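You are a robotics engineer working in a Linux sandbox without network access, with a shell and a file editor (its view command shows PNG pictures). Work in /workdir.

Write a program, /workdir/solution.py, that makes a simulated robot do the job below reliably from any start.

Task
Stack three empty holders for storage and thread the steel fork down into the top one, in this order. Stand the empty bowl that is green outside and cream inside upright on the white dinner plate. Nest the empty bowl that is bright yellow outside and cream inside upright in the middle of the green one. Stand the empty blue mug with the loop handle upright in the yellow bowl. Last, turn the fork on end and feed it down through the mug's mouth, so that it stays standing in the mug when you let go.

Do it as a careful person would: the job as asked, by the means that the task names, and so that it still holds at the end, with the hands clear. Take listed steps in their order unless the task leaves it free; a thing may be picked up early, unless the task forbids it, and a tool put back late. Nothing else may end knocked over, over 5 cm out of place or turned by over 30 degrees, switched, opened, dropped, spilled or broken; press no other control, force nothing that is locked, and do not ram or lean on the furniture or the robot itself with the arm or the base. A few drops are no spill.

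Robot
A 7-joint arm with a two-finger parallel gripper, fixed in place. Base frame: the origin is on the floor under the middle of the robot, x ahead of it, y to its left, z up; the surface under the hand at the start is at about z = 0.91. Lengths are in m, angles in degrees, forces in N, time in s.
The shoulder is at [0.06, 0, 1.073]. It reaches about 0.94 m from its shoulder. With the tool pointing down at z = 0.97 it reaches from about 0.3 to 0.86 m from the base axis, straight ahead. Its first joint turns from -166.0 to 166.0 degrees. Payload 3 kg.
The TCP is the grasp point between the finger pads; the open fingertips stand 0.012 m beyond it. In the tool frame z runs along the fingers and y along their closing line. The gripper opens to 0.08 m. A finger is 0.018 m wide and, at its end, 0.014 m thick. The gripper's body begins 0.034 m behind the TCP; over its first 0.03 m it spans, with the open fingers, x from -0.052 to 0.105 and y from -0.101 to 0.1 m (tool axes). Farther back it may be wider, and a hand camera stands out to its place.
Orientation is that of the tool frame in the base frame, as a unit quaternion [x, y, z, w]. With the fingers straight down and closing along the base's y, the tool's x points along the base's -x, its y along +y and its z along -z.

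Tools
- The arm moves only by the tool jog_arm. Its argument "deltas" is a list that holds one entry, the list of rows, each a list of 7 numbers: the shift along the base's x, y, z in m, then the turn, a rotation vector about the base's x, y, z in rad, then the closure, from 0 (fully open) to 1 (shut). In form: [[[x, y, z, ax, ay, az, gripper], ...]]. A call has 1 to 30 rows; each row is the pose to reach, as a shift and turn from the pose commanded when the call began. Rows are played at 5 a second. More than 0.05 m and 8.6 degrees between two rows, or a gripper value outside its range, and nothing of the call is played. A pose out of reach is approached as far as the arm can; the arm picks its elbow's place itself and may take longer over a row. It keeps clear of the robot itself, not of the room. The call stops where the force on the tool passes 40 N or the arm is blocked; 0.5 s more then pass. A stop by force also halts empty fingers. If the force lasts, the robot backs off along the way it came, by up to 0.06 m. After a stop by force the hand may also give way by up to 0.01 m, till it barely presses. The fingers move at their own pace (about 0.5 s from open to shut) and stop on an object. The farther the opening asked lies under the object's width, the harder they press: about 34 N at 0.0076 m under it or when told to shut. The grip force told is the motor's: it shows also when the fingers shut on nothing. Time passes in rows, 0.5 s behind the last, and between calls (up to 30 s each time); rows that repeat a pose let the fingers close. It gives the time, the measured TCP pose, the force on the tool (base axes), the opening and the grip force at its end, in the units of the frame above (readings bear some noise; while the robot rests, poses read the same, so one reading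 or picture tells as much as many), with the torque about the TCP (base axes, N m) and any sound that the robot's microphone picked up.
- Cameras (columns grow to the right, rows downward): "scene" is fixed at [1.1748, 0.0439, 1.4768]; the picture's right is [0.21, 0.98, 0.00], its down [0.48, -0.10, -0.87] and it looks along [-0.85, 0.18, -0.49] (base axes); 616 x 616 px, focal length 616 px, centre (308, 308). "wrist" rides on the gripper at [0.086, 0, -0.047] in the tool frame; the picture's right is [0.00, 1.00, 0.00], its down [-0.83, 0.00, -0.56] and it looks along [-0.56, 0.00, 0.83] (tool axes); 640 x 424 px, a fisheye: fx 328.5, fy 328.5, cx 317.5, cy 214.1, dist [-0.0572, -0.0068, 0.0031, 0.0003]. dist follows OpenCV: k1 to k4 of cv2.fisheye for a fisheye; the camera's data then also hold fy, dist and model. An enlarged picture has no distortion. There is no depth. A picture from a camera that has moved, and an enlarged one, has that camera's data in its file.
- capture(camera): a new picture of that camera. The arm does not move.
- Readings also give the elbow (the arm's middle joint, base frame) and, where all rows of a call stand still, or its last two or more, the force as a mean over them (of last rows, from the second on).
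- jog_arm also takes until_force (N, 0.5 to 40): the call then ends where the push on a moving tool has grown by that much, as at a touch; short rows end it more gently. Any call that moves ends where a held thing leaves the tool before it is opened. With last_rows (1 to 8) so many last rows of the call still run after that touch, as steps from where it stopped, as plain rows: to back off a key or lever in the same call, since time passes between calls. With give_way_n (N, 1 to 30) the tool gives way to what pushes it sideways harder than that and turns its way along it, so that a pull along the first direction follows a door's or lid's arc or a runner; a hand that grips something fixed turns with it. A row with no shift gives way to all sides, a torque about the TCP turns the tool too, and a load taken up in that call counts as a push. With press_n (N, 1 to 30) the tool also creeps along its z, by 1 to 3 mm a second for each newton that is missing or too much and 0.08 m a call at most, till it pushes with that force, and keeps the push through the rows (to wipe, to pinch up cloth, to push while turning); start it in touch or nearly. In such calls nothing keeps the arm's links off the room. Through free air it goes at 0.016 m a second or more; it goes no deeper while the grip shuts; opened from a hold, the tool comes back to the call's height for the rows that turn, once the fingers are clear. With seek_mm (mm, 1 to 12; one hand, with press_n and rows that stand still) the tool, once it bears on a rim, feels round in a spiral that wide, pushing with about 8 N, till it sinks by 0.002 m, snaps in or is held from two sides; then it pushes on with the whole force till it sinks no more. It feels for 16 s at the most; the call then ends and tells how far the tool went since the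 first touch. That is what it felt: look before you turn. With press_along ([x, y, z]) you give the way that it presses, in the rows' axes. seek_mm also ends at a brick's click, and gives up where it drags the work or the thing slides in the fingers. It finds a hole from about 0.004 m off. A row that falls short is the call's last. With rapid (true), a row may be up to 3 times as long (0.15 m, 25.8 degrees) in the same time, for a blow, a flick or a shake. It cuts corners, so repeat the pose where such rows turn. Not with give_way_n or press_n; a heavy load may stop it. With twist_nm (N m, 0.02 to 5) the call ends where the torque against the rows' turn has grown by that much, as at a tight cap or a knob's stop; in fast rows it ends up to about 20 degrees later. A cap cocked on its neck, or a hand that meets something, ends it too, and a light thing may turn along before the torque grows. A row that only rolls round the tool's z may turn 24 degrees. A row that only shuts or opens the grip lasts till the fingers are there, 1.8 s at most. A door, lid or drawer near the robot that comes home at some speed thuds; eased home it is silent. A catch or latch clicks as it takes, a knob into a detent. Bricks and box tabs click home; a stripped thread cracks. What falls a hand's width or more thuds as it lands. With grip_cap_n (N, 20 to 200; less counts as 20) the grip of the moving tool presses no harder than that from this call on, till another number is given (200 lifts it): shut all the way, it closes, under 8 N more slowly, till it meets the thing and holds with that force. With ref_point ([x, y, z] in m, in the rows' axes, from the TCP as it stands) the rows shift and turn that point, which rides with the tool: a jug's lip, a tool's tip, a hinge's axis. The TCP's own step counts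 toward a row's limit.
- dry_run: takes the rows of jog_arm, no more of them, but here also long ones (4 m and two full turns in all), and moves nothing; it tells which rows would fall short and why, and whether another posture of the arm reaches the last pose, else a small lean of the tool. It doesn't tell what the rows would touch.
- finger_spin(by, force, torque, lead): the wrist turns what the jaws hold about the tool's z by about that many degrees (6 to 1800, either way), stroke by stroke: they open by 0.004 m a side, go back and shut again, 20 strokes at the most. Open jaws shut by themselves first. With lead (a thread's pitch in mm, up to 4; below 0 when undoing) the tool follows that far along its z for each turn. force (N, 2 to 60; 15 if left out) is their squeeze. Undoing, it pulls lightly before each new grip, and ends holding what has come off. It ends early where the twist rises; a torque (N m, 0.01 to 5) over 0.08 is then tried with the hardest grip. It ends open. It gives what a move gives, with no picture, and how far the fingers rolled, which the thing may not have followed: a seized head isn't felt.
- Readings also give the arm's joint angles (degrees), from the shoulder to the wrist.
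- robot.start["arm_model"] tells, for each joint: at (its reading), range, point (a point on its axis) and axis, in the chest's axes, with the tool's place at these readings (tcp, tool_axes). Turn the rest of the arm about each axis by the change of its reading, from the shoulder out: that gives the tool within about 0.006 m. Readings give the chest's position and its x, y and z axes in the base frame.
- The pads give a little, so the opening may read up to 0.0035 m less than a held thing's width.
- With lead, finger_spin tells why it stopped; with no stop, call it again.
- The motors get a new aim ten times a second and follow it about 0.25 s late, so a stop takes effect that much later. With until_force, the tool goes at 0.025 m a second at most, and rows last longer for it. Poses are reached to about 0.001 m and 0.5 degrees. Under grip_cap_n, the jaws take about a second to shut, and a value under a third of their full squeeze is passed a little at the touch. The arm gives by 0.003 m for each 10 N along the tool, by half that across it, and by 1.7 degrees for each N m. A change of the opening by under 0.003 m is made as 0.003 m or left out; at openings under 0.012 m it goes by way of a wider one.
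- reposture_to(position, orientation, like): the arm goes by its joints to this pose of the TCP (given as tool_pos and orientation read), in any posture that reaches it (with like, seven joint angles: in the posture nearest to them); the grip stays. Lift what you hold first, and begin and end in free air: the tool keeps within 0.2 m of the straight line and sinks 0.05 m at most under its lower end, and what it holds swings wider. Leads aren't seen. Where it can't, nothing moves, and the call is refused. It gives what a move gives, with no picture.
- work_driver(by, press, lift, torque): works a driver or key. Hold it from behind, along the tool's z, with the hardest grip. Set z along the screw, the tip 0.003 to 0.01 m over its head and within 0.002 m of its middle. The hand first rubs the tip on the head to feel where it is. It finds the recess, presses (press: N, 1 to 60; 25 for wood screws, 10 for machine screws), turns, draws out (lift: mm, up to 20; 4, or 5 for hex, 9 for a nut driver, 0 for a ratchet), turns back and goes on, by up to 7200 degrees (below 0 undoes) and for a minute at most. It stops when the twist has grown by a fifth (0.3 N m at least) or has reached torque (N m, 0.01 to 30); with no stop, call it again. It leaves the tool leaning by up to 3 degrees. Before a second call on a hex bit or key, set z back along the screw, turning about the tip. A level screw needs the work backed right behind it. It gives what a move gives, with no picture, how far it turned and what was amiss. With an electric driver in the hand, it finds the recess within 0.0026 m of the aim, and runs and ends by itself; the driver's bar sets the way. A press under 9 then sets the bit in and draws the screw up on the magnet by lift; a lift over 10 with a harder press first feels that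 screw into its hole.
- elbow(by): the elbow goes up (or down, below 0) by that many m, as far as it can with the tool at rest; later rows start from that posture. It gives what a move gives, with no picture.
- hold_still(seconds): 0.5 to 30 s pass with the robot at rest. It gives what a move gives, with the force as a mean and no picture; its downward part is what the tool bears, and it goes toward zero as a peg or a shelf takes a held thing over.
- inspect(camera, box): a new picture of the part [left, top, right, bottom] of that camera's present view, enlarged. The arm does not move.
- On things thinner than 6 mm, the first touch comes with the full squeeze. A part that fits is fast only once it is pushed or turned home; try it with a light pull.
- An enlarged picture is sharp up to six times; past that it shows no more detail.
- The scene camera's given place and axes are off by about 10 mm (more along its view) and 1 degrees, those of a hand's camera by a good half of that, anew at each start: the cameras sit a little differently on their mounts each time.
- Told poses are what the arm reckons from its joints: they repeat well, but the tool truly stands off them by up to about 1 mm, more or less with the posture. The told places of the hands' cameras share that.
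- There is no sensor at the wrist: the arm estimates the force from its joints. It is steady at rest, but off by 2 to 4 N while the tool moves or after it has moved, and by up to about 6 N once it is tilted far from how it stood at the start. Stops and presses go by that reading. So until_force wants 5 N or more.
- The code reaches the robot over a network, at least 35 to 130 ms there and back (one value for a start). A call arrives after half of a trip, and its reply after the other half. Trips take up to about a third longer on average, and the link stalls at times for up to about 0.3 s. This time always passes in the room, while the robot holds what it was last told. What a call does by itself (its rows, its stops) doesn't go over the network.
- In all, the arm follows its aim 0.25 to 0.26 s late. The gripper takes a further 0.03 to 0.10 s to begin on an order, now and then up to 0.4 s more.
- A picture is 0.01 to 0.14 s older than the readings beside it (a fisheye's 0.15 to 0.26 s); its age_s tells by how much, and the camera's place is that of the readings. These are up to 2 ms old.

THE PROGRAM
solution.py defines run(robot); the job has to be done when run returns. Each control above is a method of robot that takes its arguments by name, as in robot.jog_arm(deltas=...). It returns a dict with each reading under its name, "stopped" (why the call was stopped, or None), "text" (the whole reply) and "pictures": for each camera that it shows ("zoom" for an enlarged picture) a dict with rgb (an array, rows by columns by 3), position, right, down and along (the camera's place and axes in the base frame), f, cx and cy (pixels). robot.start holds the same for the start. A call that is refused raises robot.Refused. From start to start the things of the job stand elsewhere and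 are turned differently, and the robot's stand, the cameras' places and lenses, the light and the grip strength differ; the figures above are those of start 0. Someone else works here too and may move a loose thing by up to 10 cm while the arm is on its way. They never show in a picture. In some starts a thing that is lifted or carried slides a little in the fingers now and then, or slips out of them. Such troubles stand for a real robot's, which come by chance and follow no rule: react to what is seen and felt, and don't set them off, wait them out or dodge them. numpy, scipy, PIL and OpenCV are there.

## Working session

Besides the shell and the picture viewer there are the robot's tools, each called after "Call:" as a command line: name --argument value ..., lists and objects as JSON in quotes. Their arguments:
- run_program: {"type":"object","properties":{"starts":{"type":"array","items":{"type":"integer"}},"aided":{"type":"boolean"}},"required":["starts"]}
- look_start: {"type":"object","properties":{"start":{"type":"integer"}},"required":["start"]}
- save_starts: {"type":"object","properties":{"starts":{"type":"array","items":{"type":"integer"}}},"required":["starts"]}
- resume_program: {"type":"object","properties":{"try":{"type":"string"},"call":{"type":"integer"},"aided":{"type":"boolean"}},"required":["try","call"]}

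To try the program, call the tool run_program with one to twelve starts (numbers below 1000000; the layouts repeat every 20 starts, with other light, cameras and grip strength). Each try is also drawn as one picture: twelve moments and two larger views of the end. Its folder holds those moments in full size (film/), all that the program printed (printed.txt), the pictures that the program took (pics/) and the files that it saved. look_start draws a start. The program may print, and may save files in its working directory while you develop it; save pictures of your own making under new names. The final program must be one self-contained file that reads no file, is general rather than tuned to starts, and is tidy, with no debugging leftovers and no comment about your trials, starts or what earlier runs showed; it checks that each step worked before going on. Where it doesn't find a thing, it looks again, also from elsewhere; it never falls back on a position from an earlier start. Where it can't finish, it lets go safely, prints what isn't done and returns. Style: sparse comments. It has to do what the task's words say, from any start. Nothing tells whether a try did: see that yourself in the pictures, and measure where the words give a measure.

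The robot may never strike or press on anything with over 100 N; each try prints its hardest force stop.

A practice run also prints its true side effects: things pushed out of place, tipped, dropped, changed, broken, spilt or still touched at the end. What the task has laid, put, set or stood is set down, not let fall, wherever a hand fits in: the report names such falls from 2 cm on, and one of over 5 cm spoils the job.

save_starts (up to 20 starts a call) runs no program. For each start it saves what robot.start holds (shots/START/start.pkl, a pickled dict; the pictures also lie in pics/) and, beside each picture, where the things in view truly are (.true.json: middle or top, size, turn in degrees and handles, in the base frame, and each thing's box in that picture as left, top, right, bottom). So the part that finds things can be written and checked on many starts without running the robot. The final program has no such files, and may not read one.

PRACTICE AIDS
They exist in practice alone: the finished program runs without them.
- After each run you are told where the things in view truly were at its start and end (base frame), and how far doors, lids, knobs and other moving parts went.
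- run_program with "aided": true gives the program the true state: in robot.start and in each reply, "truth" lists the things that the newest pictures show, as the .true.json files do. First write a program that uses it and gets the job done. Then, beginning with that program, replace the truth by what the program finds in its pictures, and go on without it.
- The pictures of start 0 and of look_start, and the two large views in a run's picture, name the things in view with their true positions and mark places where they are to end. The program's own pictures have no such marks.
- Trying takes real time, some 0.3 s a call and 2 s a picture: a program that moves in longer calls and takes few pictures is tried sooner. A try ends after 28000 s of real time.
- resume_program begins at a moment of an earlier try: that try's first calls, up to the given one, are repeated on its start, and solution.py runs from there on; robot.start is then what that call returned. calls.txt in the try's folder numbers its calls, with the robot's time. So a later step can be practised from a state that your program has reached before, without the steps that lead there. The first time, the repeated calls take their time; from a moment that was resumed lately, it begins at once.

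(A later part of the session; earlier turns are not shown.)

View /tmp/m0.png

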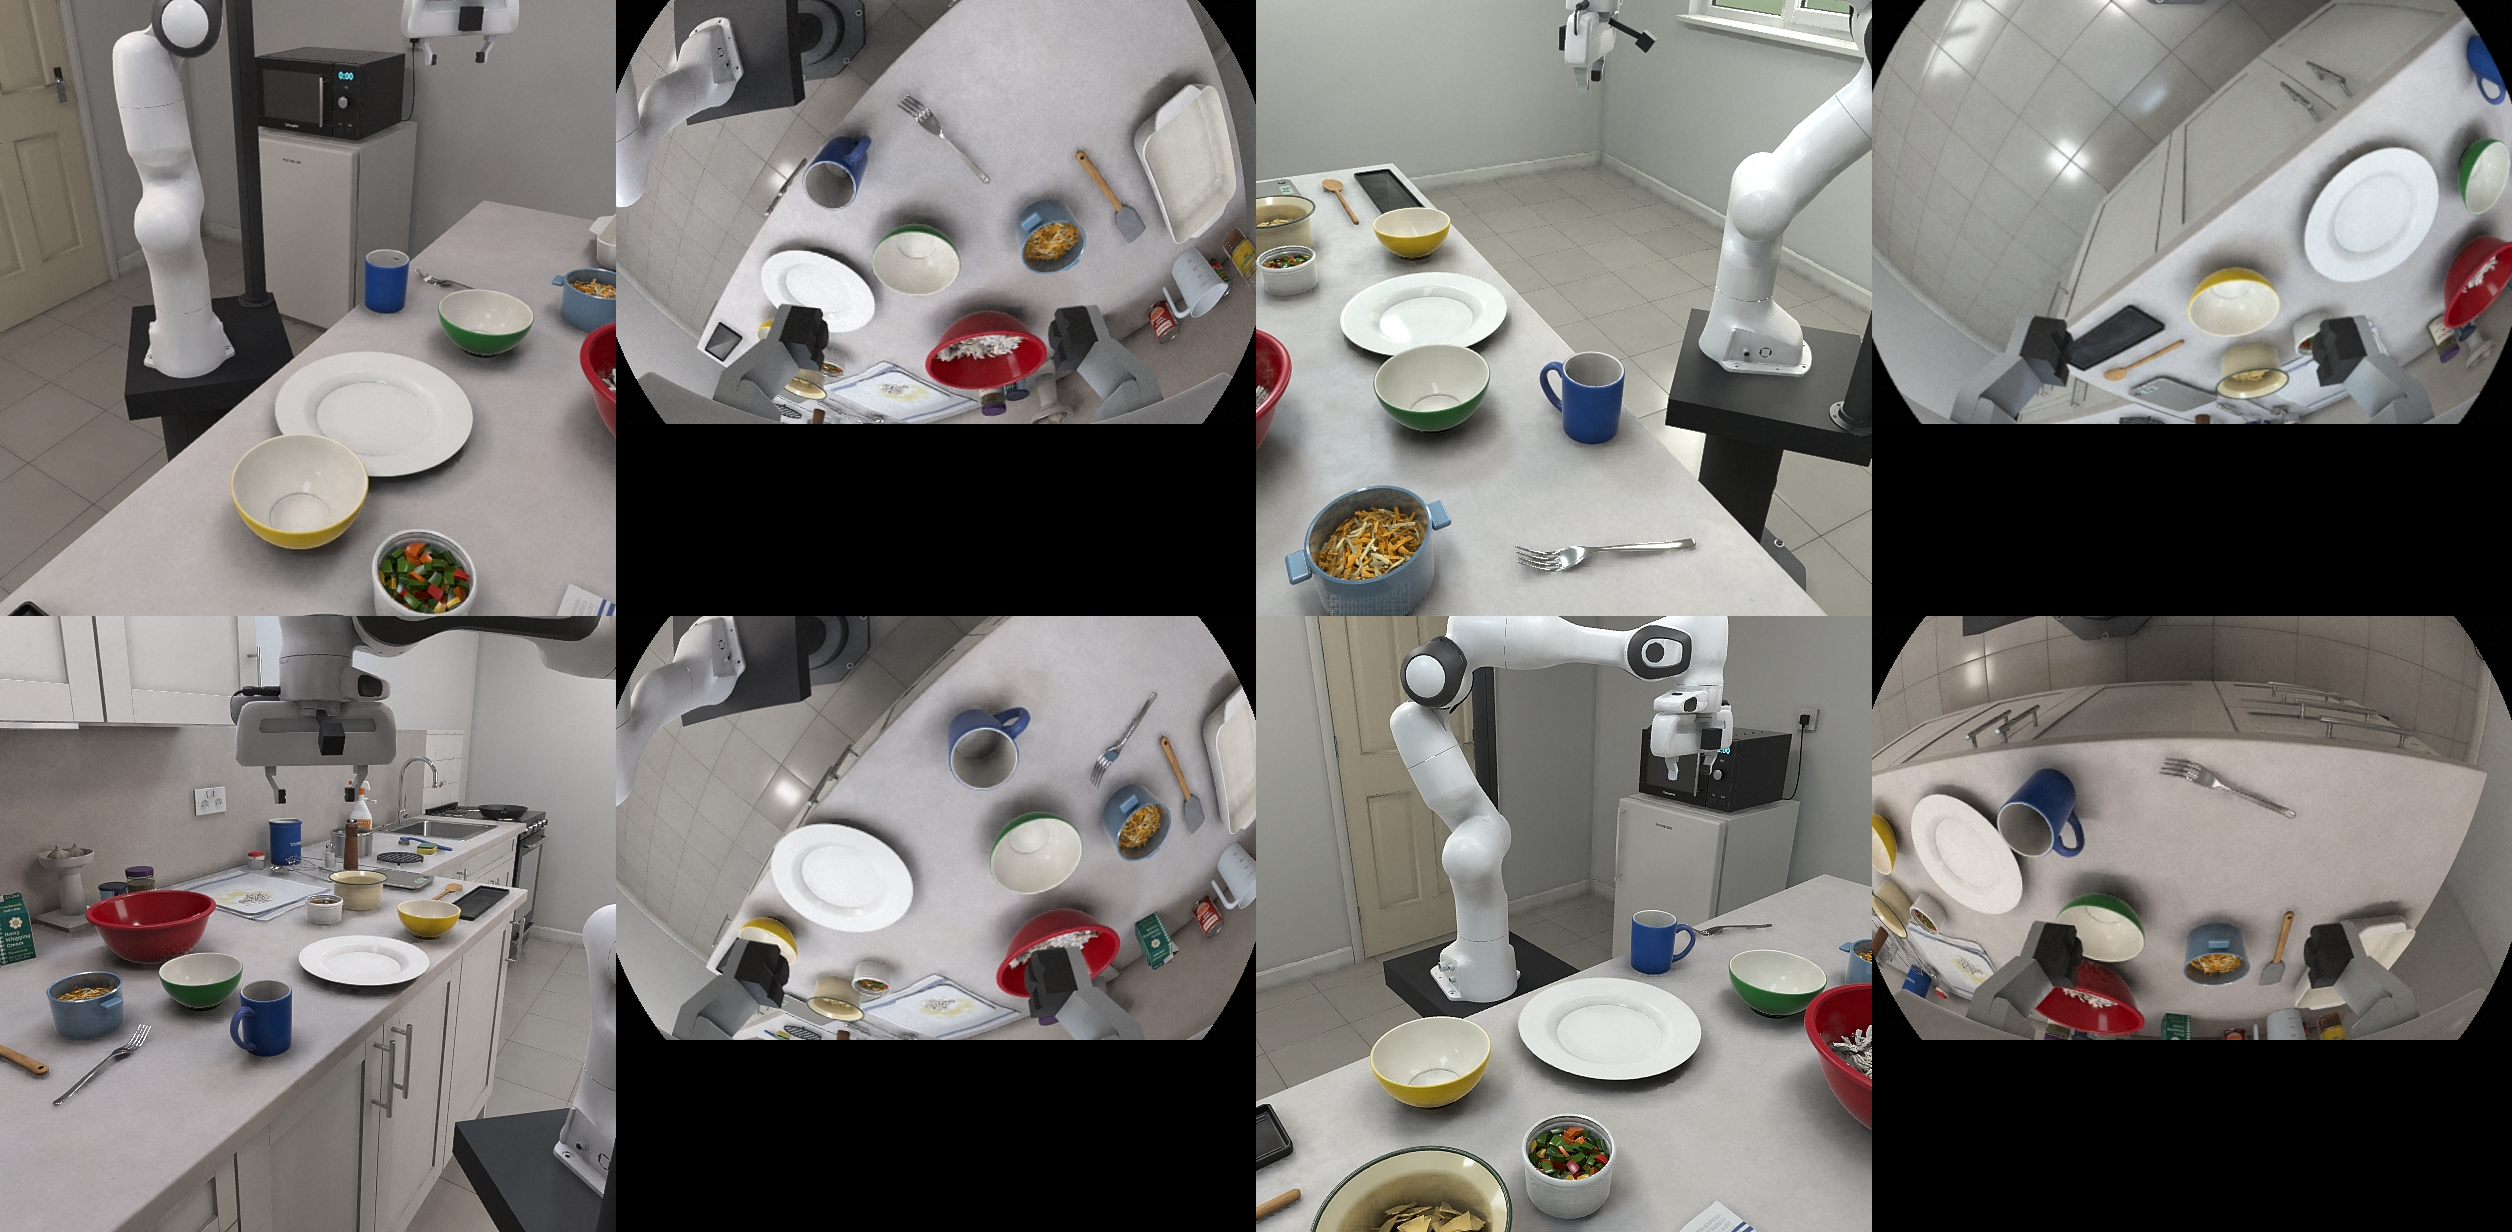

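View /tmp/m1.png

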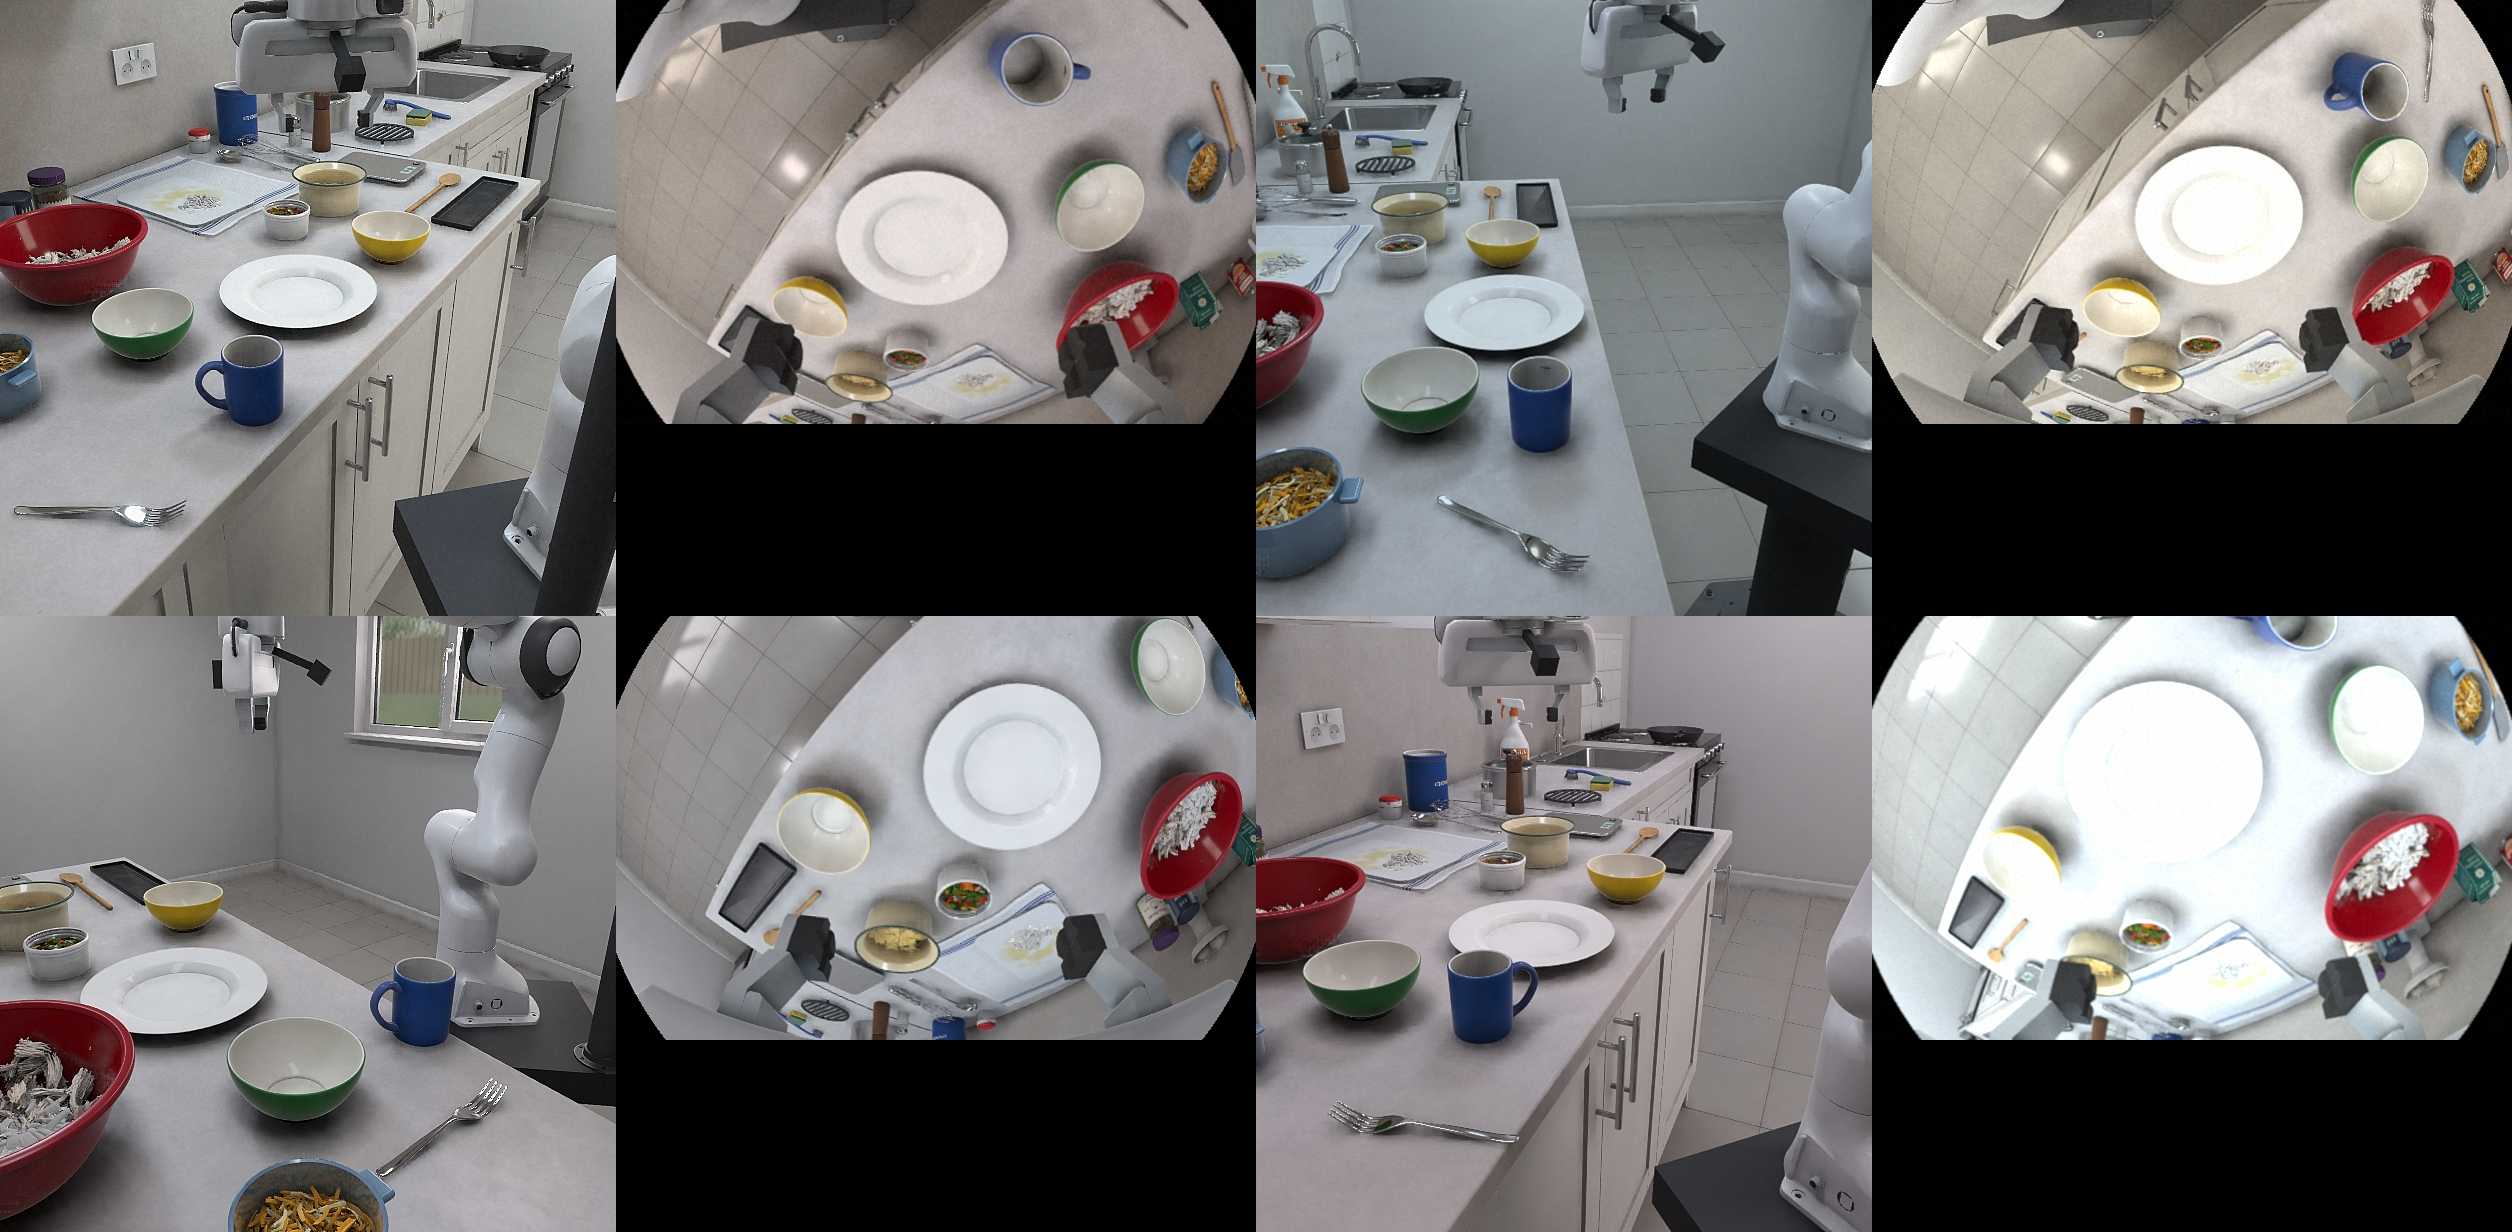

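View /tmp/m4.png

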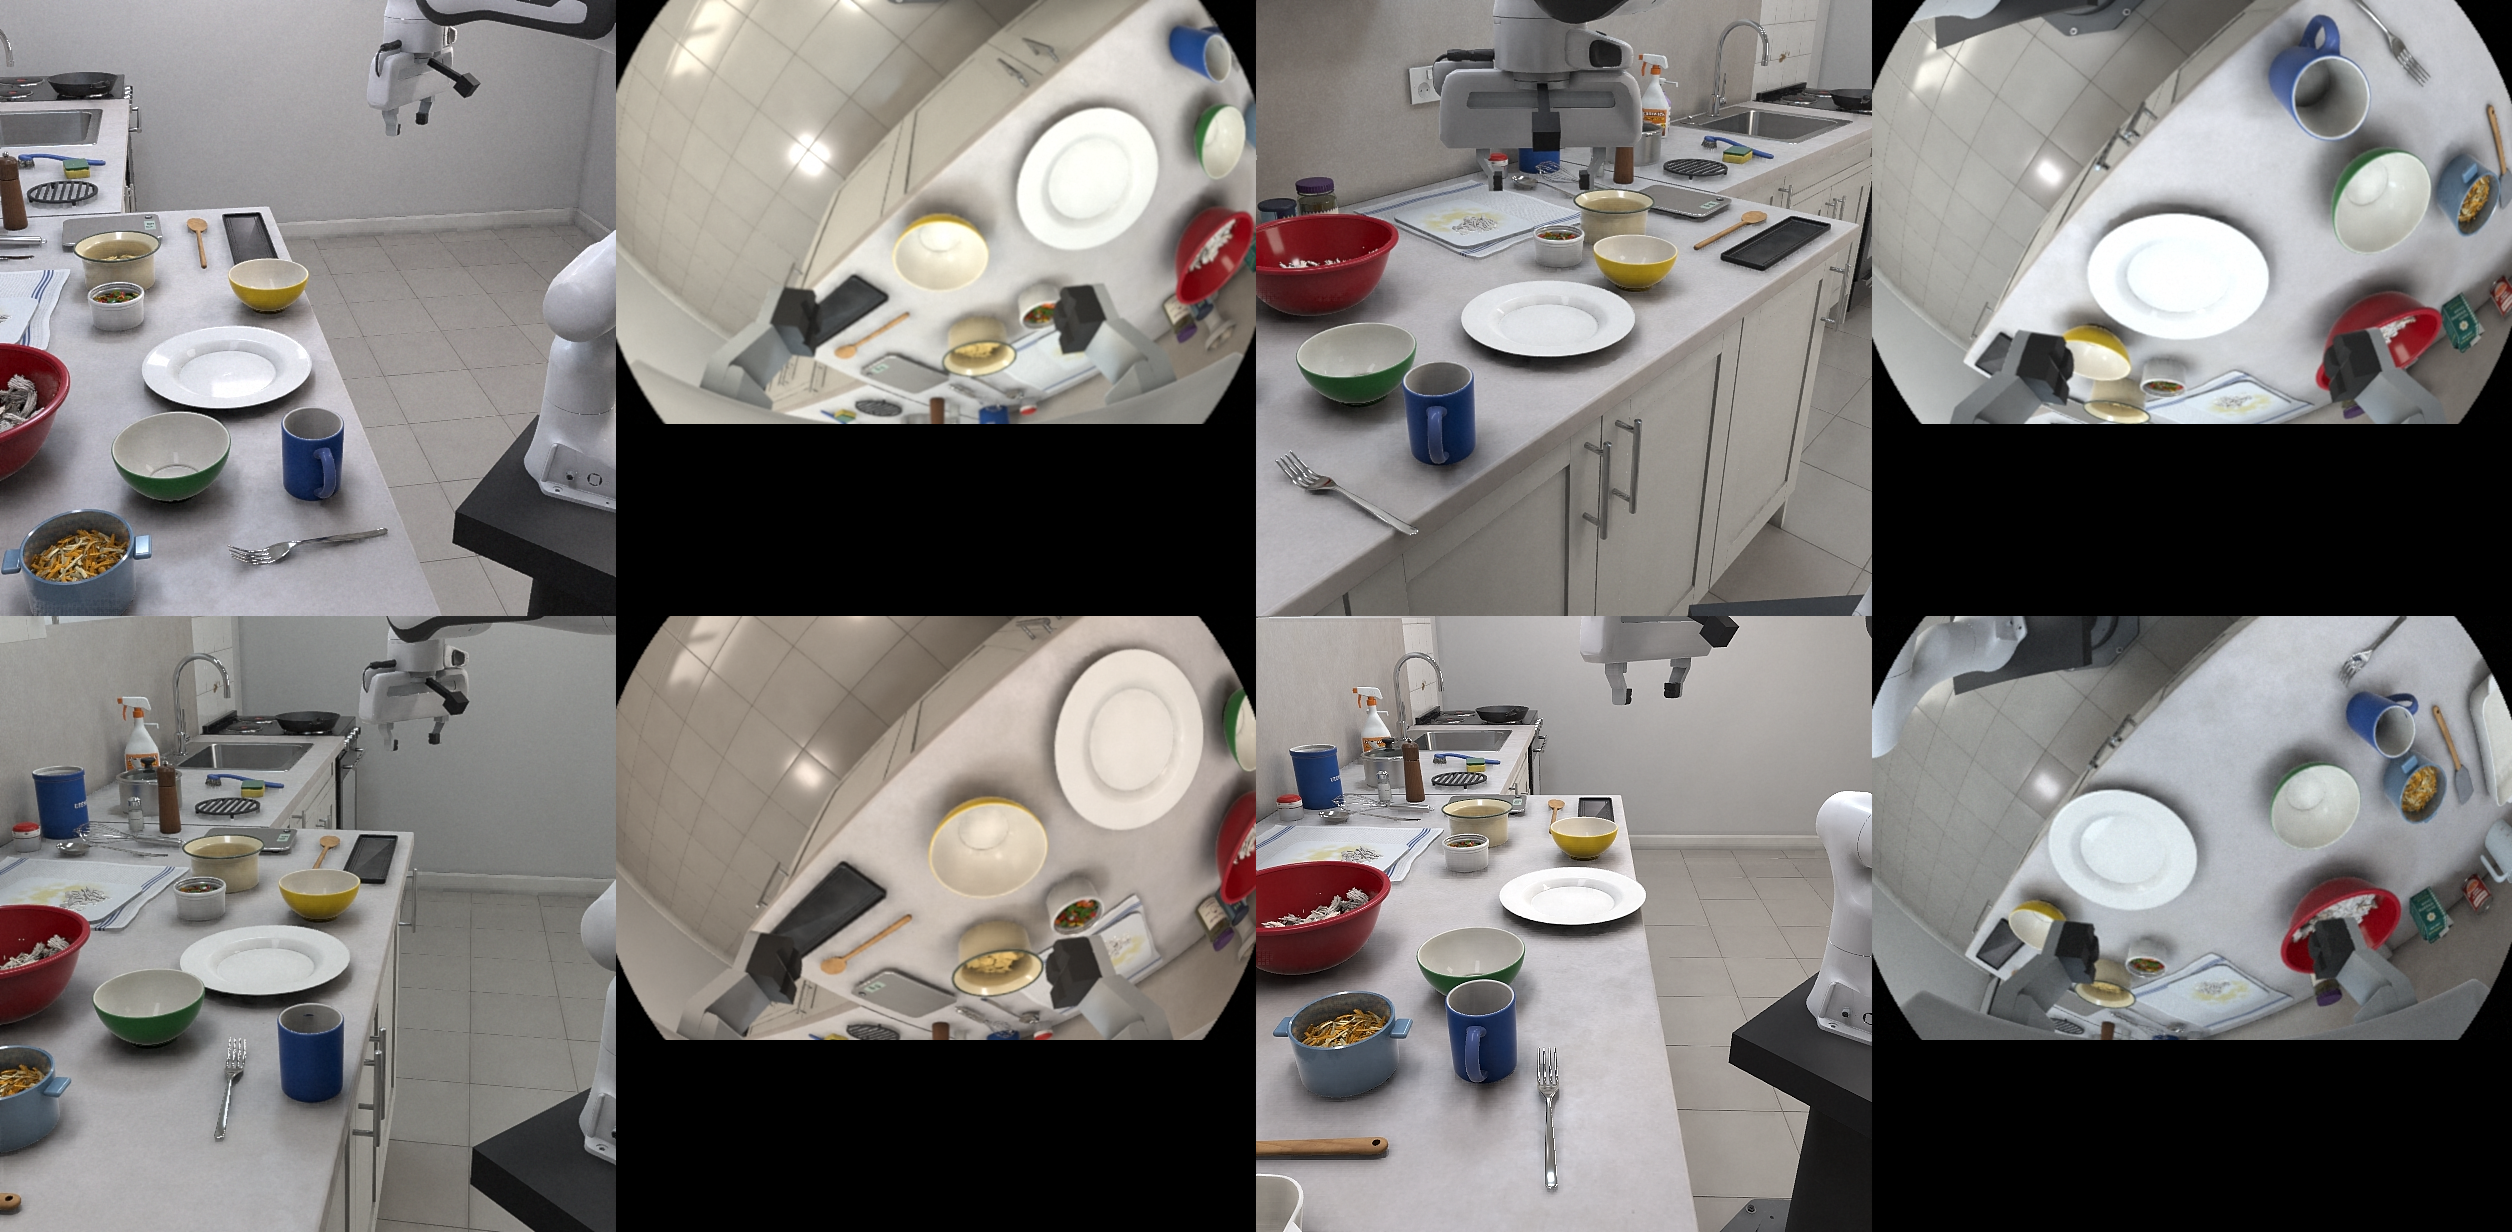

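```bash
mkdir -p /workdir/dev; cd /workdir; cat > dev/base.py <<'EOF'
import numpy as np, cv2, pickle, time
from scipy.spatial.transform import Rotation as Rot
DOWN = Rot.from_quat([0, 1, 0, 0])
def tool(yaw, pitch=0, roll=0):
    return Rot.from_euler('z', yaw, degrees=True) * DOWN * Rot.from_euler('y', pitch, degrees=True) * Rot.from_euler('x', roll, degrees=True)
class Arm:
    def __init__(s, robot):
        s.r = robot; s.last = robot.start; s.g = 0.0; s.n = 0
    @property
    def p(s): return np.array(s.last['tool_pos'], float)
    @property
    def R(s): return Rot.from_quat(s.last['orientation'])
    def move(s, p=None, R=None, g=None, step=0.04, turn=8, hold=0, **kw):
        if g is not None: s.g = g
        p = s.p if p is None else np.array(p, float); R = s.R if R is None else R
        while True:
            d = p - s.p; w = (R * s.R.inv()).as_rotvec()
            n = int(max(1, np.ceil(np.linalg.norm(d) / step), np.ceil(np.degrees(np.linalg.norm(w)) / turn)))
            rows = [[*(d * k / n), *(w * k / n), s.g] for k in range(1, min(n, 30) + 1)]
            rows += [rows[-1]] * min(hold, 30 - len(rows))
            s.last = s.r.jog_arm(deltas=[[[float(x) for x in r] for r in rows]], **kw)
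            if n <= 30 or s.last['stopped']: return s.last
    def grip(s, g, n=4, **kw):
        s.g = g
        s.last = s.r.jog_arm(deltas=[[[0, 0, 0, 0, 0, 0, g]] * n], **kw)
        return s.last
    def say(s, tag):
        l = s.last
        print(tag, 't', l['t'], l['tool_pos'], 'F', l['contact_force'], 'M', l['moment'], 'w', l['gripper_width'], l['gripper_force'], 'q', l['joint angles'], 'stop', l['stopped'])
    def truth(s, tag=''):
        r = s.r.capture(camera='scene')
        for t in r['truth'] if isinstance(r['truth'], list) else r['truth']['things']:
            print('   ', tag, {k: v for k, v in t.items() if k not in ('box',)})
        return r
def save(name, o):
    pickle.dump(o, open(name + '.pkl', 'wb'))
EOF
cat > dev/e1.py <<'EOF'
def run(robot):
    a = Arm(robot)
    print(robot.start['truth'])
    T = robot.start['truth']
    T = T if isinstance(T, list) else T['things']
    g = np.array(T[0]['centre']); pl = np.array(T[1]['centre'])
    az = np.degrees(np.arctan2(g[1], g[0]))
    t0 = time.time()
    r = a.move([g[0] - 0.1, g[1] - 0.1, 1.25], tool(az))
    print(time.time() - t0, r.keys(), r['text'], list(r['pictures'].keys()))
    z = robot.inspect(camera='scene', box=[420, 260, 550, 390])
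    print(z['text'], {k: v for k, v in z['pictures']['zoom'].items() if k != 'rgb'}, z['pictures']['zoom']['rgb'].shape)
    z = robot.inspect(camera='scene', box=[350, 220, 480, 350])
    z = robot.inspect(camera='wrist', box=[220, 50, 420, 250])
    print(z['text'], {k: v for k, v in z['pictures']['zoom'].items() if k != 'rgb'}, z['pictures']['zoom']['rgb'].shape)
    d = robot.dry_run(deltas=[[[0.1, 0, 0, 0, 0, 0, 0], [0.6, 0, 0, 0, 0, 0, 0], [0, 0, 0, 0, 0, -2.5, 0]]])
    print(d)
    yaw = 45
    R = tool(yaw); y = R.apply([0, 1, 0])
    p = g + 0.070 * y; p[2] = 1.05
    a.move(p, R, g=0.5); a.say('above')
    p[2] = 0.978 - 0.004
    a.move(p, R, step=0.02); a.say('down')
    a.grip(1.0); a.say('grip'); a.truth()
    p[2] += 0.05
    a.move(p, R, step=0.015); a.say('lift'); a.truth()
    a.last = robot.hold_still(seconds=1); a.say('still')
    robot.capture(camera='wrist')
    z = robot.inspect(camera='scene', box=[400, 200, 600, 400])
    q = pl + 0.070 * y; q[2] = p[2]
    a.move(q, R, step=0.02); a.say('over'); a.truth()
    q[2] = 0.97
    a.move(q, R, step=0.004, until_force=6); a.say('touch'); a.truth()
    a.grip(0.6); a.say('open'); a.truth()
    q[2] = 1.15
    a.move(q, R); a.say('up'); a.truth()
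EOF
cat dev/base.py dev/e1.py > solution.py
```

```text
(no output)
```

Call:
run_program --starts '[0]' --aided true

```text
start 0: the program ran to its end; ended at 19 s after 22 calls; force stops 0; side effects: plate was pushed out of place; picture: runs/002_start0/film.png
truly, at the start (base frame, m): cereal bowl middle [0.386, 0.482, 0.944], turned 161.0 degrees; dinner plate middle [0.528, 0.252, 0.922], turned -45.0 degrees; cereal bowl middle [0.686, 0.12, 0.944], turned -45.0 degrees; mug middle [0.203, 0.384, 0.957], turned 134.0 degrees; fork middle [0.191, 0.536, 0.921], turned -137.0 degrees
truly, at the end (base frame, m): cereal bowl middle [0.5, 0.281, 0.944], turned 157.0 degrees; dinner plate middle [0.603, 0.122, 0.922], turned -49.0 degrees; cereal bowl middle [0.768, 0.026, 0.944], turned -18.0 degrees; mug middle [0.203, 0.384, 0.957], turned 134.0 degrees; fork middle [0.191, 0.536, 0.921], turned -137.0 degrees; ramekin middle [0.817, 0.216, 0.939], turned -45.0 degrees; mixing bowl middle [0.658, 0.63, 0.966], turned -45.0 degrees
truly, parts that move: top worktop unit drawer slides from 0 (shut) to 475 (open) mm: 0 at the start, 0 to 0 on the way, 0 at the end
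2.3, -23.7, 128.8, -1.2, 53.2, -8.4] stop None
     {'name': 'cereal bowl', 'centre': [0.518, 0.271, 0.963], 'size': [0.15, 0.148, 0.068], 'yaw': 169.0, 'tilt': 16, 'foot_top_z': [0.906, 1.021]}
     {'name': 'dinner plate', 'centre': [0.603, 0.122, 0.922], 'size': [0.27, 0.266, 0.025], 'yaw': -49.0, 'tilt': 0, 'foot_top_z': [0.91, 0.935]}
     {'name': 'cereal bowl', 'centre': [0.768, 0.026, 0.944], 'size': [0.15, 0.148, 0.068], 'yaw': -18.0, 'tilt': 0, 'foot_top_z': [0.91, 0.978]}
     {'name': 'mug', 'centre': [0.203, 0.384, 0.957], 'size': [0.116, 0.078, 0.095], 'yaw': 134.0, 'tilt': 0, 'foot_top_z': [0.91, 1.005], 'handles': [[0.166, 0.423, 0.965]]}
     {'name': 'fork', 'centre': [0.191, 0.536, 0.921], 'size': [0.195, 0.025, 0.022], 'yaw': -137.0, 'tilt': 0, 'foot_top_z': [0.91, 0.932], 'handles': [[0.211, 0.555, 0.917]]}
     {'name': 'ramekin', 'centre': [0.817, 0.216, 0.939], 'size': [0.098, 0.096, 0.058], 'yaw': -45.0, 'tilt': 0, 'foot_top_z': [0.91, 0.968]}
     {'name': 'mixing bowl', 'centre': [0.658, 0.63, 0.966], 'size': [0.275, 0.275, 0.112], 'yaw': -45.0, 'tilt': 0, 'foot_top_z': [0.91, 1.022]}
     {'name': 'cheese bowl', 'centre': [0.346, 0.714, 0.946], 'size': [0.118, 0.154, 0.072], 'yaw': -45.0, 'tilt': 0, 'foot_top_z': [0.91, 0.982]}
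up t 19.3 [0.479, 0.3009, 1.1501] F [-1.3, -0.5, 0.2] M [0.07, -0.12, 0.05] w 0.0315 0.1 q [58.2, -8.9, -21.2, 116.3, -3.5, 71.8, -6.6] stop None
     {'name': 'cereal bowl', 'centre': [0.5, 0.281, 0.944], 'size': [0.15, 0.148, 0.068], 'yaw': 157.0, 'tilt': 0, 'foot_top_z': [0.91, 0.978]}
     {'name': 'dinner plate', 'centre': [0.603, 0.122, 0.922], 'size': [0.27, 0.266, 0.025], 'yaw': -49.0, 'tilt': 0, 'foot_top_z': [0.91, 0.935]}
     {'name': 'cereal bowl', 'centre': [0.768, 0.026, 0.944], 'size': [0.15, 0.148, 0.068], 'yaw': -18.0, 'tilt': 0, 'foot_top_z': [0.91, 0.978]}
     {'name': 'mug', 'centre': [0.203, 0.384, 0.957], 'size': [0.116, 0.078, 0.095], 'yaw': 134.0, 'tilt': 0, 'foot_top_z': [0.91, 1.005], 'handles': [[0.166, 0.423, 0.965]]}
     {'name': 'fork', 'centre': [0.191, 0.536, 0.921], 'size': [0.195, 0.025, 0.022], 'yaw': -137.0, 'tilt': 0, 'foot_top_z': [0.91, 0.932], 'handles': [[0.211, 0.555, 0.917]]}
     {'name': 'ramekin', 'centre': [0.817, 0.216, 0.939], 'size': [0.098, 0.096, 0.058], 'yaw': -45.0, 'tilt': 0, 'foot_top_z': [0.91, 0.968]}
     {'name': 'mixing bowl', 'centre': [0.658, 0.63, 0.966], 'size': [0.275, 0.275, 0.112], 'yaw': -45.0, 'tilt': 0, 'foot_top_z': [0.91, 1.022]}
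```

```bash
cd /workdir; ls runs/002_start0 runs/002_start0/pics; cat runs/002_start0/calls.txt; grep -v -E "'name': '(mug|fork|ramekin|mixing|cheese)" runs/002_start0/printed.txt | cut -c1-900
```

```text
runs/002_start0:
calls.txt
film
film.png
pics
printed.txt
solution.py

runs/002_start0/pics:
000_scene.json
000_scene.png
000_wrist.json
000_wrist.png
002_zoom.json
002_zoom.png
003_zoom.json
003_zoom.png
004_zoom.json
004_zoom.png
010_scene.json
010_scene.png
012_scene.json
012_scene.png
014_wrist.json
014_wrist.png
015_zoom.json
015_zoom.png
018_scene.json
018_scene.png
020_scene.json
020_scene.png
022_scene.json
022_scene.png
024_scene.json
024_scene.png
1 2.1 s jog_arm
2 2.2 s inspect
3 2.3 s inspect
4 2.4 s inspect
5 2.5 s dry_run
6 4.7 s jog_arm
7 6.3 s jog_arm
8 7.9 s jog_arm
9 8.0 s capture
10 9.4 s jog_arm
11 9.5 s capture
12 11.1 s hold_still
13 11.2 s capture
14 11.3 s inspect
15 14.7 s jog_arm
16 14.8 s capture
17 16.1 s jog_arm
18 16.2 s capture
19 17.8 s jog_arm
20 17.9 s capture
21 19.3 s jog_arm
22 19.4 s capture
1.4472029209136963 dict_keys(['stopped', 'text', 't', 'tool_pos', 'orientation', 'contact_force', 'moment', 'gripper_width', 'gripper_force', 'joint angles', 'elbow', "joints allow a turn about the tool's z of", 'chest position', 'chest axes', 'truth', 'pictures']) t: 2.1
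tool_pos: [0.2859, 0.3818, 1.2496]
orientation: [-0.434, 0.901, 0.001, -0.001]
contact_force: [-1.0, -0.2, 1.0]
moment: [-0.09, -0.08, -0.01]
gripper_width: 0.0801
gripper_force: 0.1
joint angles: [76.3, -21.1, -13.6, 113.9, -4.8, 86.7, 12.3]
elbow: [0.07, -0.0429, 1.3972]
joints allow a turn about the tool's z of: [110.0, -260.0]
chest position: [0.0001, -0.0, 1.073]
chest axes: [[1.0, -0.0001, 0.0], [0.0001, 1.0, -0.0001], [0.0, 0.0001, 1.0]] []
4.74 times; it has an f, cx and cy of its own {'position': array([1.1748, 0.0439, 1.4768]), 'right': array([0.2095, 0.9778, 0.    ]), 'down': array([ 0.4837, -0.1036, -0.8691]), 'along': array([-0.8498,  0.1821, -0.4947]), 'f': 2916.9, 'cx': -530.7, 'cy': 227.4, 'age_s': 0.026} (616, 616, 3)
2.75 times; it has an f, cx and cy of its own {'position': array([0.2319, 0.3138, 1.2968]), 'right': array([-0.7819,  0.6234,  0.0024]), 'down': array([0.5163, 0.6455, 0.5629]), 'along': array([ 0.3493,  0.4414, -0.8266]), 'f': 903.8, 'cx': 311.2, 'cy': 531.4, 'age_s': 0.229} (640, 640, 3)
above t 4.7 [0.3369, 0.5317, 1.0499] F [-0.6, -0.2, 0.9] M [-0.05, -0.19, -0.04] w 0.0399 0.0 q [73.8, 10.0, -11.9, 109.1, 2.4, 61.1, 15.9] stop None
down t 6.3 [0.3357, 0.5315, 0.9751] F [-1.0, -0.4, -0.2] M [0.0, -0.17, 0.1] w 0.0399 0.0 q [76.5, 15.1, -14.6, 114.1, 4.6, 51.4, 14.6] stop None
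grip t 7.9 [0.3363, 0.5309, 0.9766] F [-2.2, -2.0, 4.3] M [-0.46, -0.56, -0.37] w 0.008 33.7 q [76.8, 15.1, -14.8, 113.8, 3.5, 51.9, 15.7] stop None
     {'name': 'cereal bowl', 'centre': [0.386, 0.483, 0.945], 'size': [0.15, 0.148, 0.068], 'yaw': 162.0, 'tilt': 1, 'foot_top_z': [0.909, 0.981]}
     {'name': 'dinner plate', 'centre': [0.528, 0.252, 0.922], 'size': [0.27, 0.266, 0.025], 'yaw': -45.0, 'tilt': 0, 'foot_top_z': [0.91, 0.935]}
     {'name': 'cereal bowl', 'centre': [0.686, 0.12, 0.944], 'size': [0.15, 0.148, 0.068], 'yaw': -45.0, 'tilt': 0, 'foot_top_z': [0.91, 0.978]}
     {'name': 'silicone spatula', 'centre': [0.29, 0.849, 0.916], 'size': [0.266, 0.054, 0.013], 'yaw': 48.0, 'tilt': 0, 'foot_top_z': [0.91, 0.923], 'handles': [[0.257, 0.812, 0.917]]}
     {'name': 'top worktop unit drawer', 'centre': [0.062, 0.798, 0.78], 'handles': [[-0.112, 0.624, 0.797]], 'moves': 'slides', 'axis': [-0.71, -0.71, 0.0], 'now': 0.0, 'shut_open': [0.0, 0.475]}
lift t 9.4 [0.3359, 0.5318, 1.0215] F [-1.0, -0.7, -3.2] M [0.22, -0.02, -0.14] w 0.0038 34.1 q [75.7, 11.6, -14.1, 111.4, 4.6, 57.3, 14.2] stop None
     {'name': 'cereal bowl', 'centre': [0.378, 0.492, 0.969], 'size': [0.15, 0.148, 0.068], 'yaw': 164.0, 'tilt': 19, 'foot_top_z': [0.906, 1.033]}
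     {'name': 'dinner plate', 'centre': [0.528, 0.252, 0.922], 'size': [0.27, 0.266, 0.025], 'yaw': -45.0, 'tilt': 0, 'foot_top_z': [0.91, 0.935]}
     {'name': 'cereal bowl', 'centre': [0.686, 0.12, 0.944], 'size': [0.15, 0.148, 0.068], 'yaw': -45.0, 'tilt': 0, 'foot_top_z': [0.91, 0.978]}
     {'name': 'silicone spatula', 'centre': [0.29, 0.849, 0.916], 'size': [0.266, 0.054, 0.013], 'yaw': 48.0, 'tilt': 0, 'foot_top_z': [0.91, 0.923], 'handles': [[0.257, 0.812, 0.917]]}
still t 11.1 [0.3359, 0.5319, 1.0215] F [-0.7, -0.8, -3.1] M [0.22, 0.01, -0.13] w 0.0038 33.8 q [75.7, 11.7, -14.1, 111.4, 4.6, 57.3, 14.2] stop None
over t 14.7 [0.4783, 0.302, 1.0254] F [-3.5, 3.8, 0.0] M [0.13, 0.15, 0.0] w 0.0038 34.5 q [59.9, -2.7, -23.9, 128.7, -1.0, 53.6, -8.6] stop None
     {'name': 'cereal bowl', 'centre': [0.522, 0.264, 0.974], 'size': [0.15, 0.148, 0.068], 'yaw': 166.0, 'tilt': 19, 'foot_top_z': [0.909, 1.039]}
     {'name': 'dinner plate', 'centre': [0.601, 0.127, 0.922], 'size': [0.27, 0.266, 0.025], 'yaw': -48.0, 'tilt': 0, 'foot_top_z': [0.91, 0.935]}
     {'name': 'cereal bowl', 'centre': [0.763, 0.031, 0.945], 'size': [0.15, 0.148, 0.068], 'yaw': -20.0, 'tilt': 2, 'foot_top_z': [0.908, 0.983]}
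touch t 16.1 [0.479, 0.3016, 1.0212] F [-1.4, 0.0, -1.8] M [0.09, 0.03, -0.06] w 0.0035 33.5 q [59.6, -2.3, -23.7, 128.8, -1.3, 53.2, -8.3] stop stopped in row 3: the force on the tool changed by as much as was asked; the commanded pose now lies on the row's line, as far along as the tool got
     {'name': 'cereal bowl', 'centre': [0.522, 0.262, 0.971], 'size': [0.15, 0.148, 0.068], 'yaw': 165.0, 'tilt': 18, 'foot_top_z': [0.908, 1.034]}
     {'name': 'dinner plate', 'centre': [0.603, 0.122, 0.922], 'size': [0.27, 0.266, 0.025], 'yaw': -49.0, 'tilt': 0, 'foot_top_z': [0.91, 0.935]}
     {'name': 'cereal bowl', 'centre': [0.768, 0.026, 0.944], 'size': [0.15, 0.148, 0.068], 'yaw': -18.0, 'tilt': 0, 'foot_top_z': [0.91, 0.978]}
open t 17.8 [0.4785, 0.3021, 1.0212] F [-2.6, 1.8, 0.1] M [-0.01, -0.15, -0.02] w 0.0318 1.0 q [59.7, -2.3, -23.7, 128.8, -1.2, 53.2, -8.4] stop None
     {'name': 'cereal bowl', 'centre': [0.518, 0.271, 0.963], 'size': [0.15, 0.148, 0.068], 'yaw': 169.0, 'tilt': 16, 'foot_top_z': [0.906, 1.021]}
     {'name': 'dinner plate', 'centre': [0.603, 0.122, 0.922], 'size': [0.27, 0.266, 0.025], 'yaw': -49.0, 'tilt': 0, 'foot_top_z': [0.91, 0.935]}
     {'name': 'cereal bowl', 'centre': [0.768, 0.026, 0.944], 'size': [0.15, 0.148, 0.068], 'yaw': -18.0, 'tilt': 0, 'foot_top_z': [0.91, 0.978]}
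up t 19.3 [0.479, 0.3009, 1.1501] F [-1.3, -0.5, 0.2] M [0.07, -0.12, 0.05] w 0.0315 0.1 q [58.2, -8.9, -21.2, 116.3, -3.5, 71.8, -6.6] stop None
     {'name': 'cereal bowl', 'centre': [0.5, 0.281, 0.944], 'size': [0.15, 0.148, 0.068], 'yaw': 157.0, 'tilt': 0, 'foot_top_z': [0.91, 0.978]}
     {'name': 'dinner plate', 'centre': [0.603, 0.122, 0.922], 'size': [0.27, 0.266, 0.025], 'yaw': -49.0, 'tilt': 0, 'foot_top_z': [0.91, 0.935]}
     {'name': 'cereal bowl', 'centre': [0.768, 0.026, 0.944], 'size': [0.15, 0.148, 0.068], 'yaw': -18.0, 'tilt': 0, 'foot_top_z': [0.91, 0.978]}
```

View /workdir/runs/002_start0/film.png

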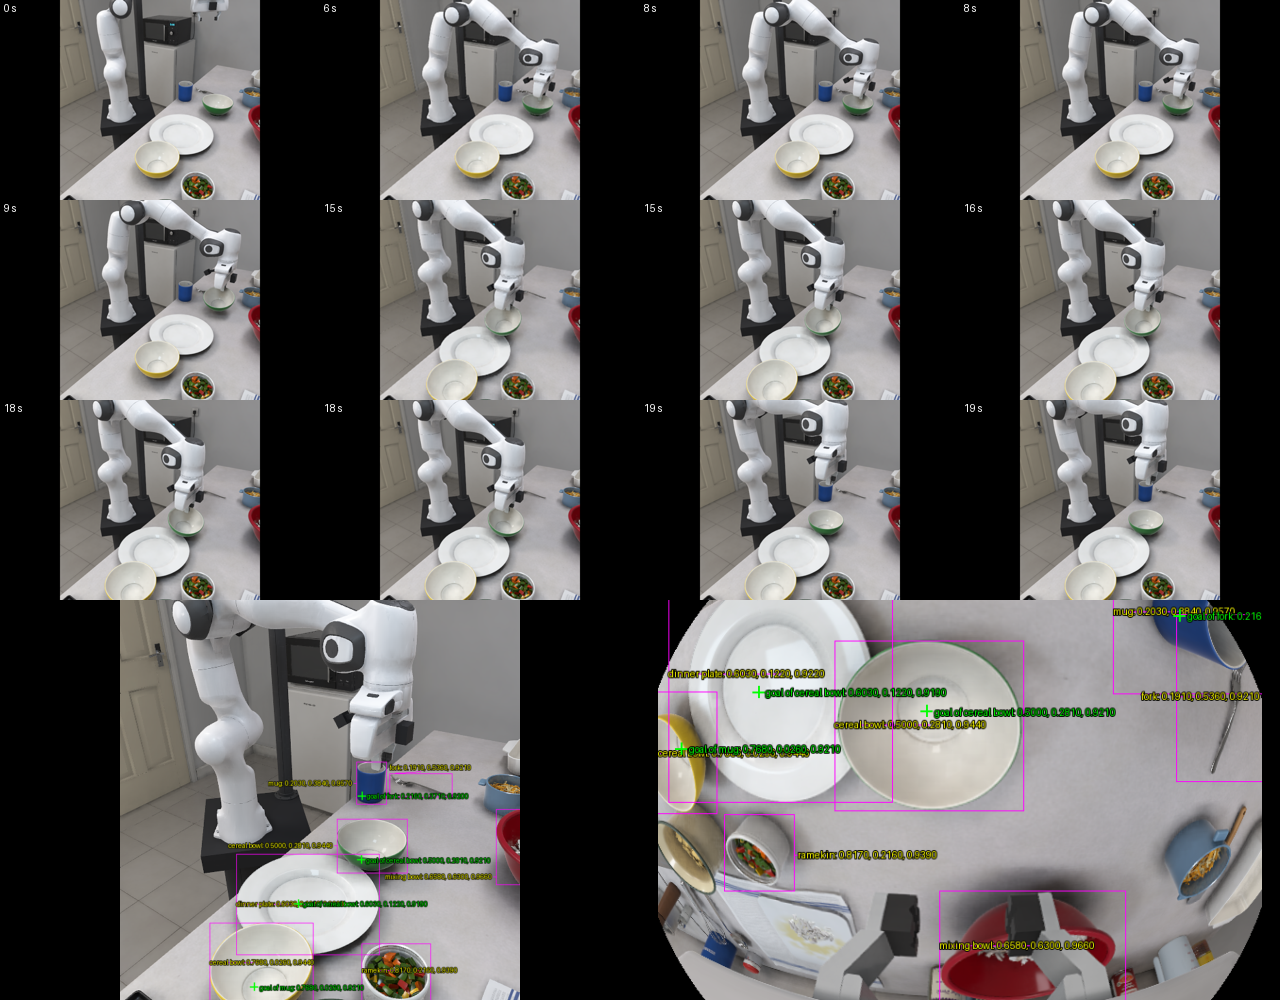

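```bash
cd /workdir/runs/002_start0/pics; python -c "
from PIL import Image
im=Image.new('RGB',(1900,1280))
for i,n in enumerate(['002_zoom','003_zoom','004_zoom','014_wrist','015_zoom']):
    im.paste(Image.open(n+'.png'),((i%3)*630,(i//3)*640))
im.save('/tmp/a.png')"; grep -n "dry\|reach" ../printed.txt | cut -c1-1500 | head
```

```text
16:{'stopped': None, 'text': 'would fall short: row 2, 3 (row 2: the arm is stretched; short by 0.243 m and 0.0 degrees; another posture of the arm reaches the last pose)', 'would fall short': 'row 2, 3 (row 2: the arm is stretched; short by 0.243 m and 0.0 degrees; another posture of the arm reaches the last pose)', 'truth': [{'name': 'cereal bowl', 'centre': [0.386, 0.482, 0.944], 'size': [0.15, 0.148, 0.068], 'yaw': 161.0, 'tilt': 0, 'foot_top_z': [0.91, 0.978]}, {'name': 'dinner plate', 'centre': [0.528, 0.252, 0.922], 'size': [0.27, 0.266, 0.025], 'yaw': -45.0, 'tilt': 0, 'foot_top_z': [0.91, 0.935]}, {'name': 'cereal bowl', 'centre': [0.686, 0.12, 0.944], 'size': [0.15, 0.148, 0.068], 'yaw': -45.0, 'tilt': 0, 'foot_top_z': [0.91, 0.978]}, {'name': 'mug', 'centre': [0.203, 0.384, 0.957], 'size': [0.116, 0.078, 0.095], 'yaw': 134.0, 'tilt': 0, 'foot_top_z': [0.91, 1.005], 'handles': [[0.166, 0.423, 0.965]]}, {'name': 'fork', 'centre': [0.191, 0.536, 0.921], 'size': [0.195, 0.025, 0.022], 'yaw': -137.0, 'tilt': 0, 'foot_top_z': [0.91, 0.932], 'handles': [[0.211, 0.555, 0.917]]}], 'pictures': {}}
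```

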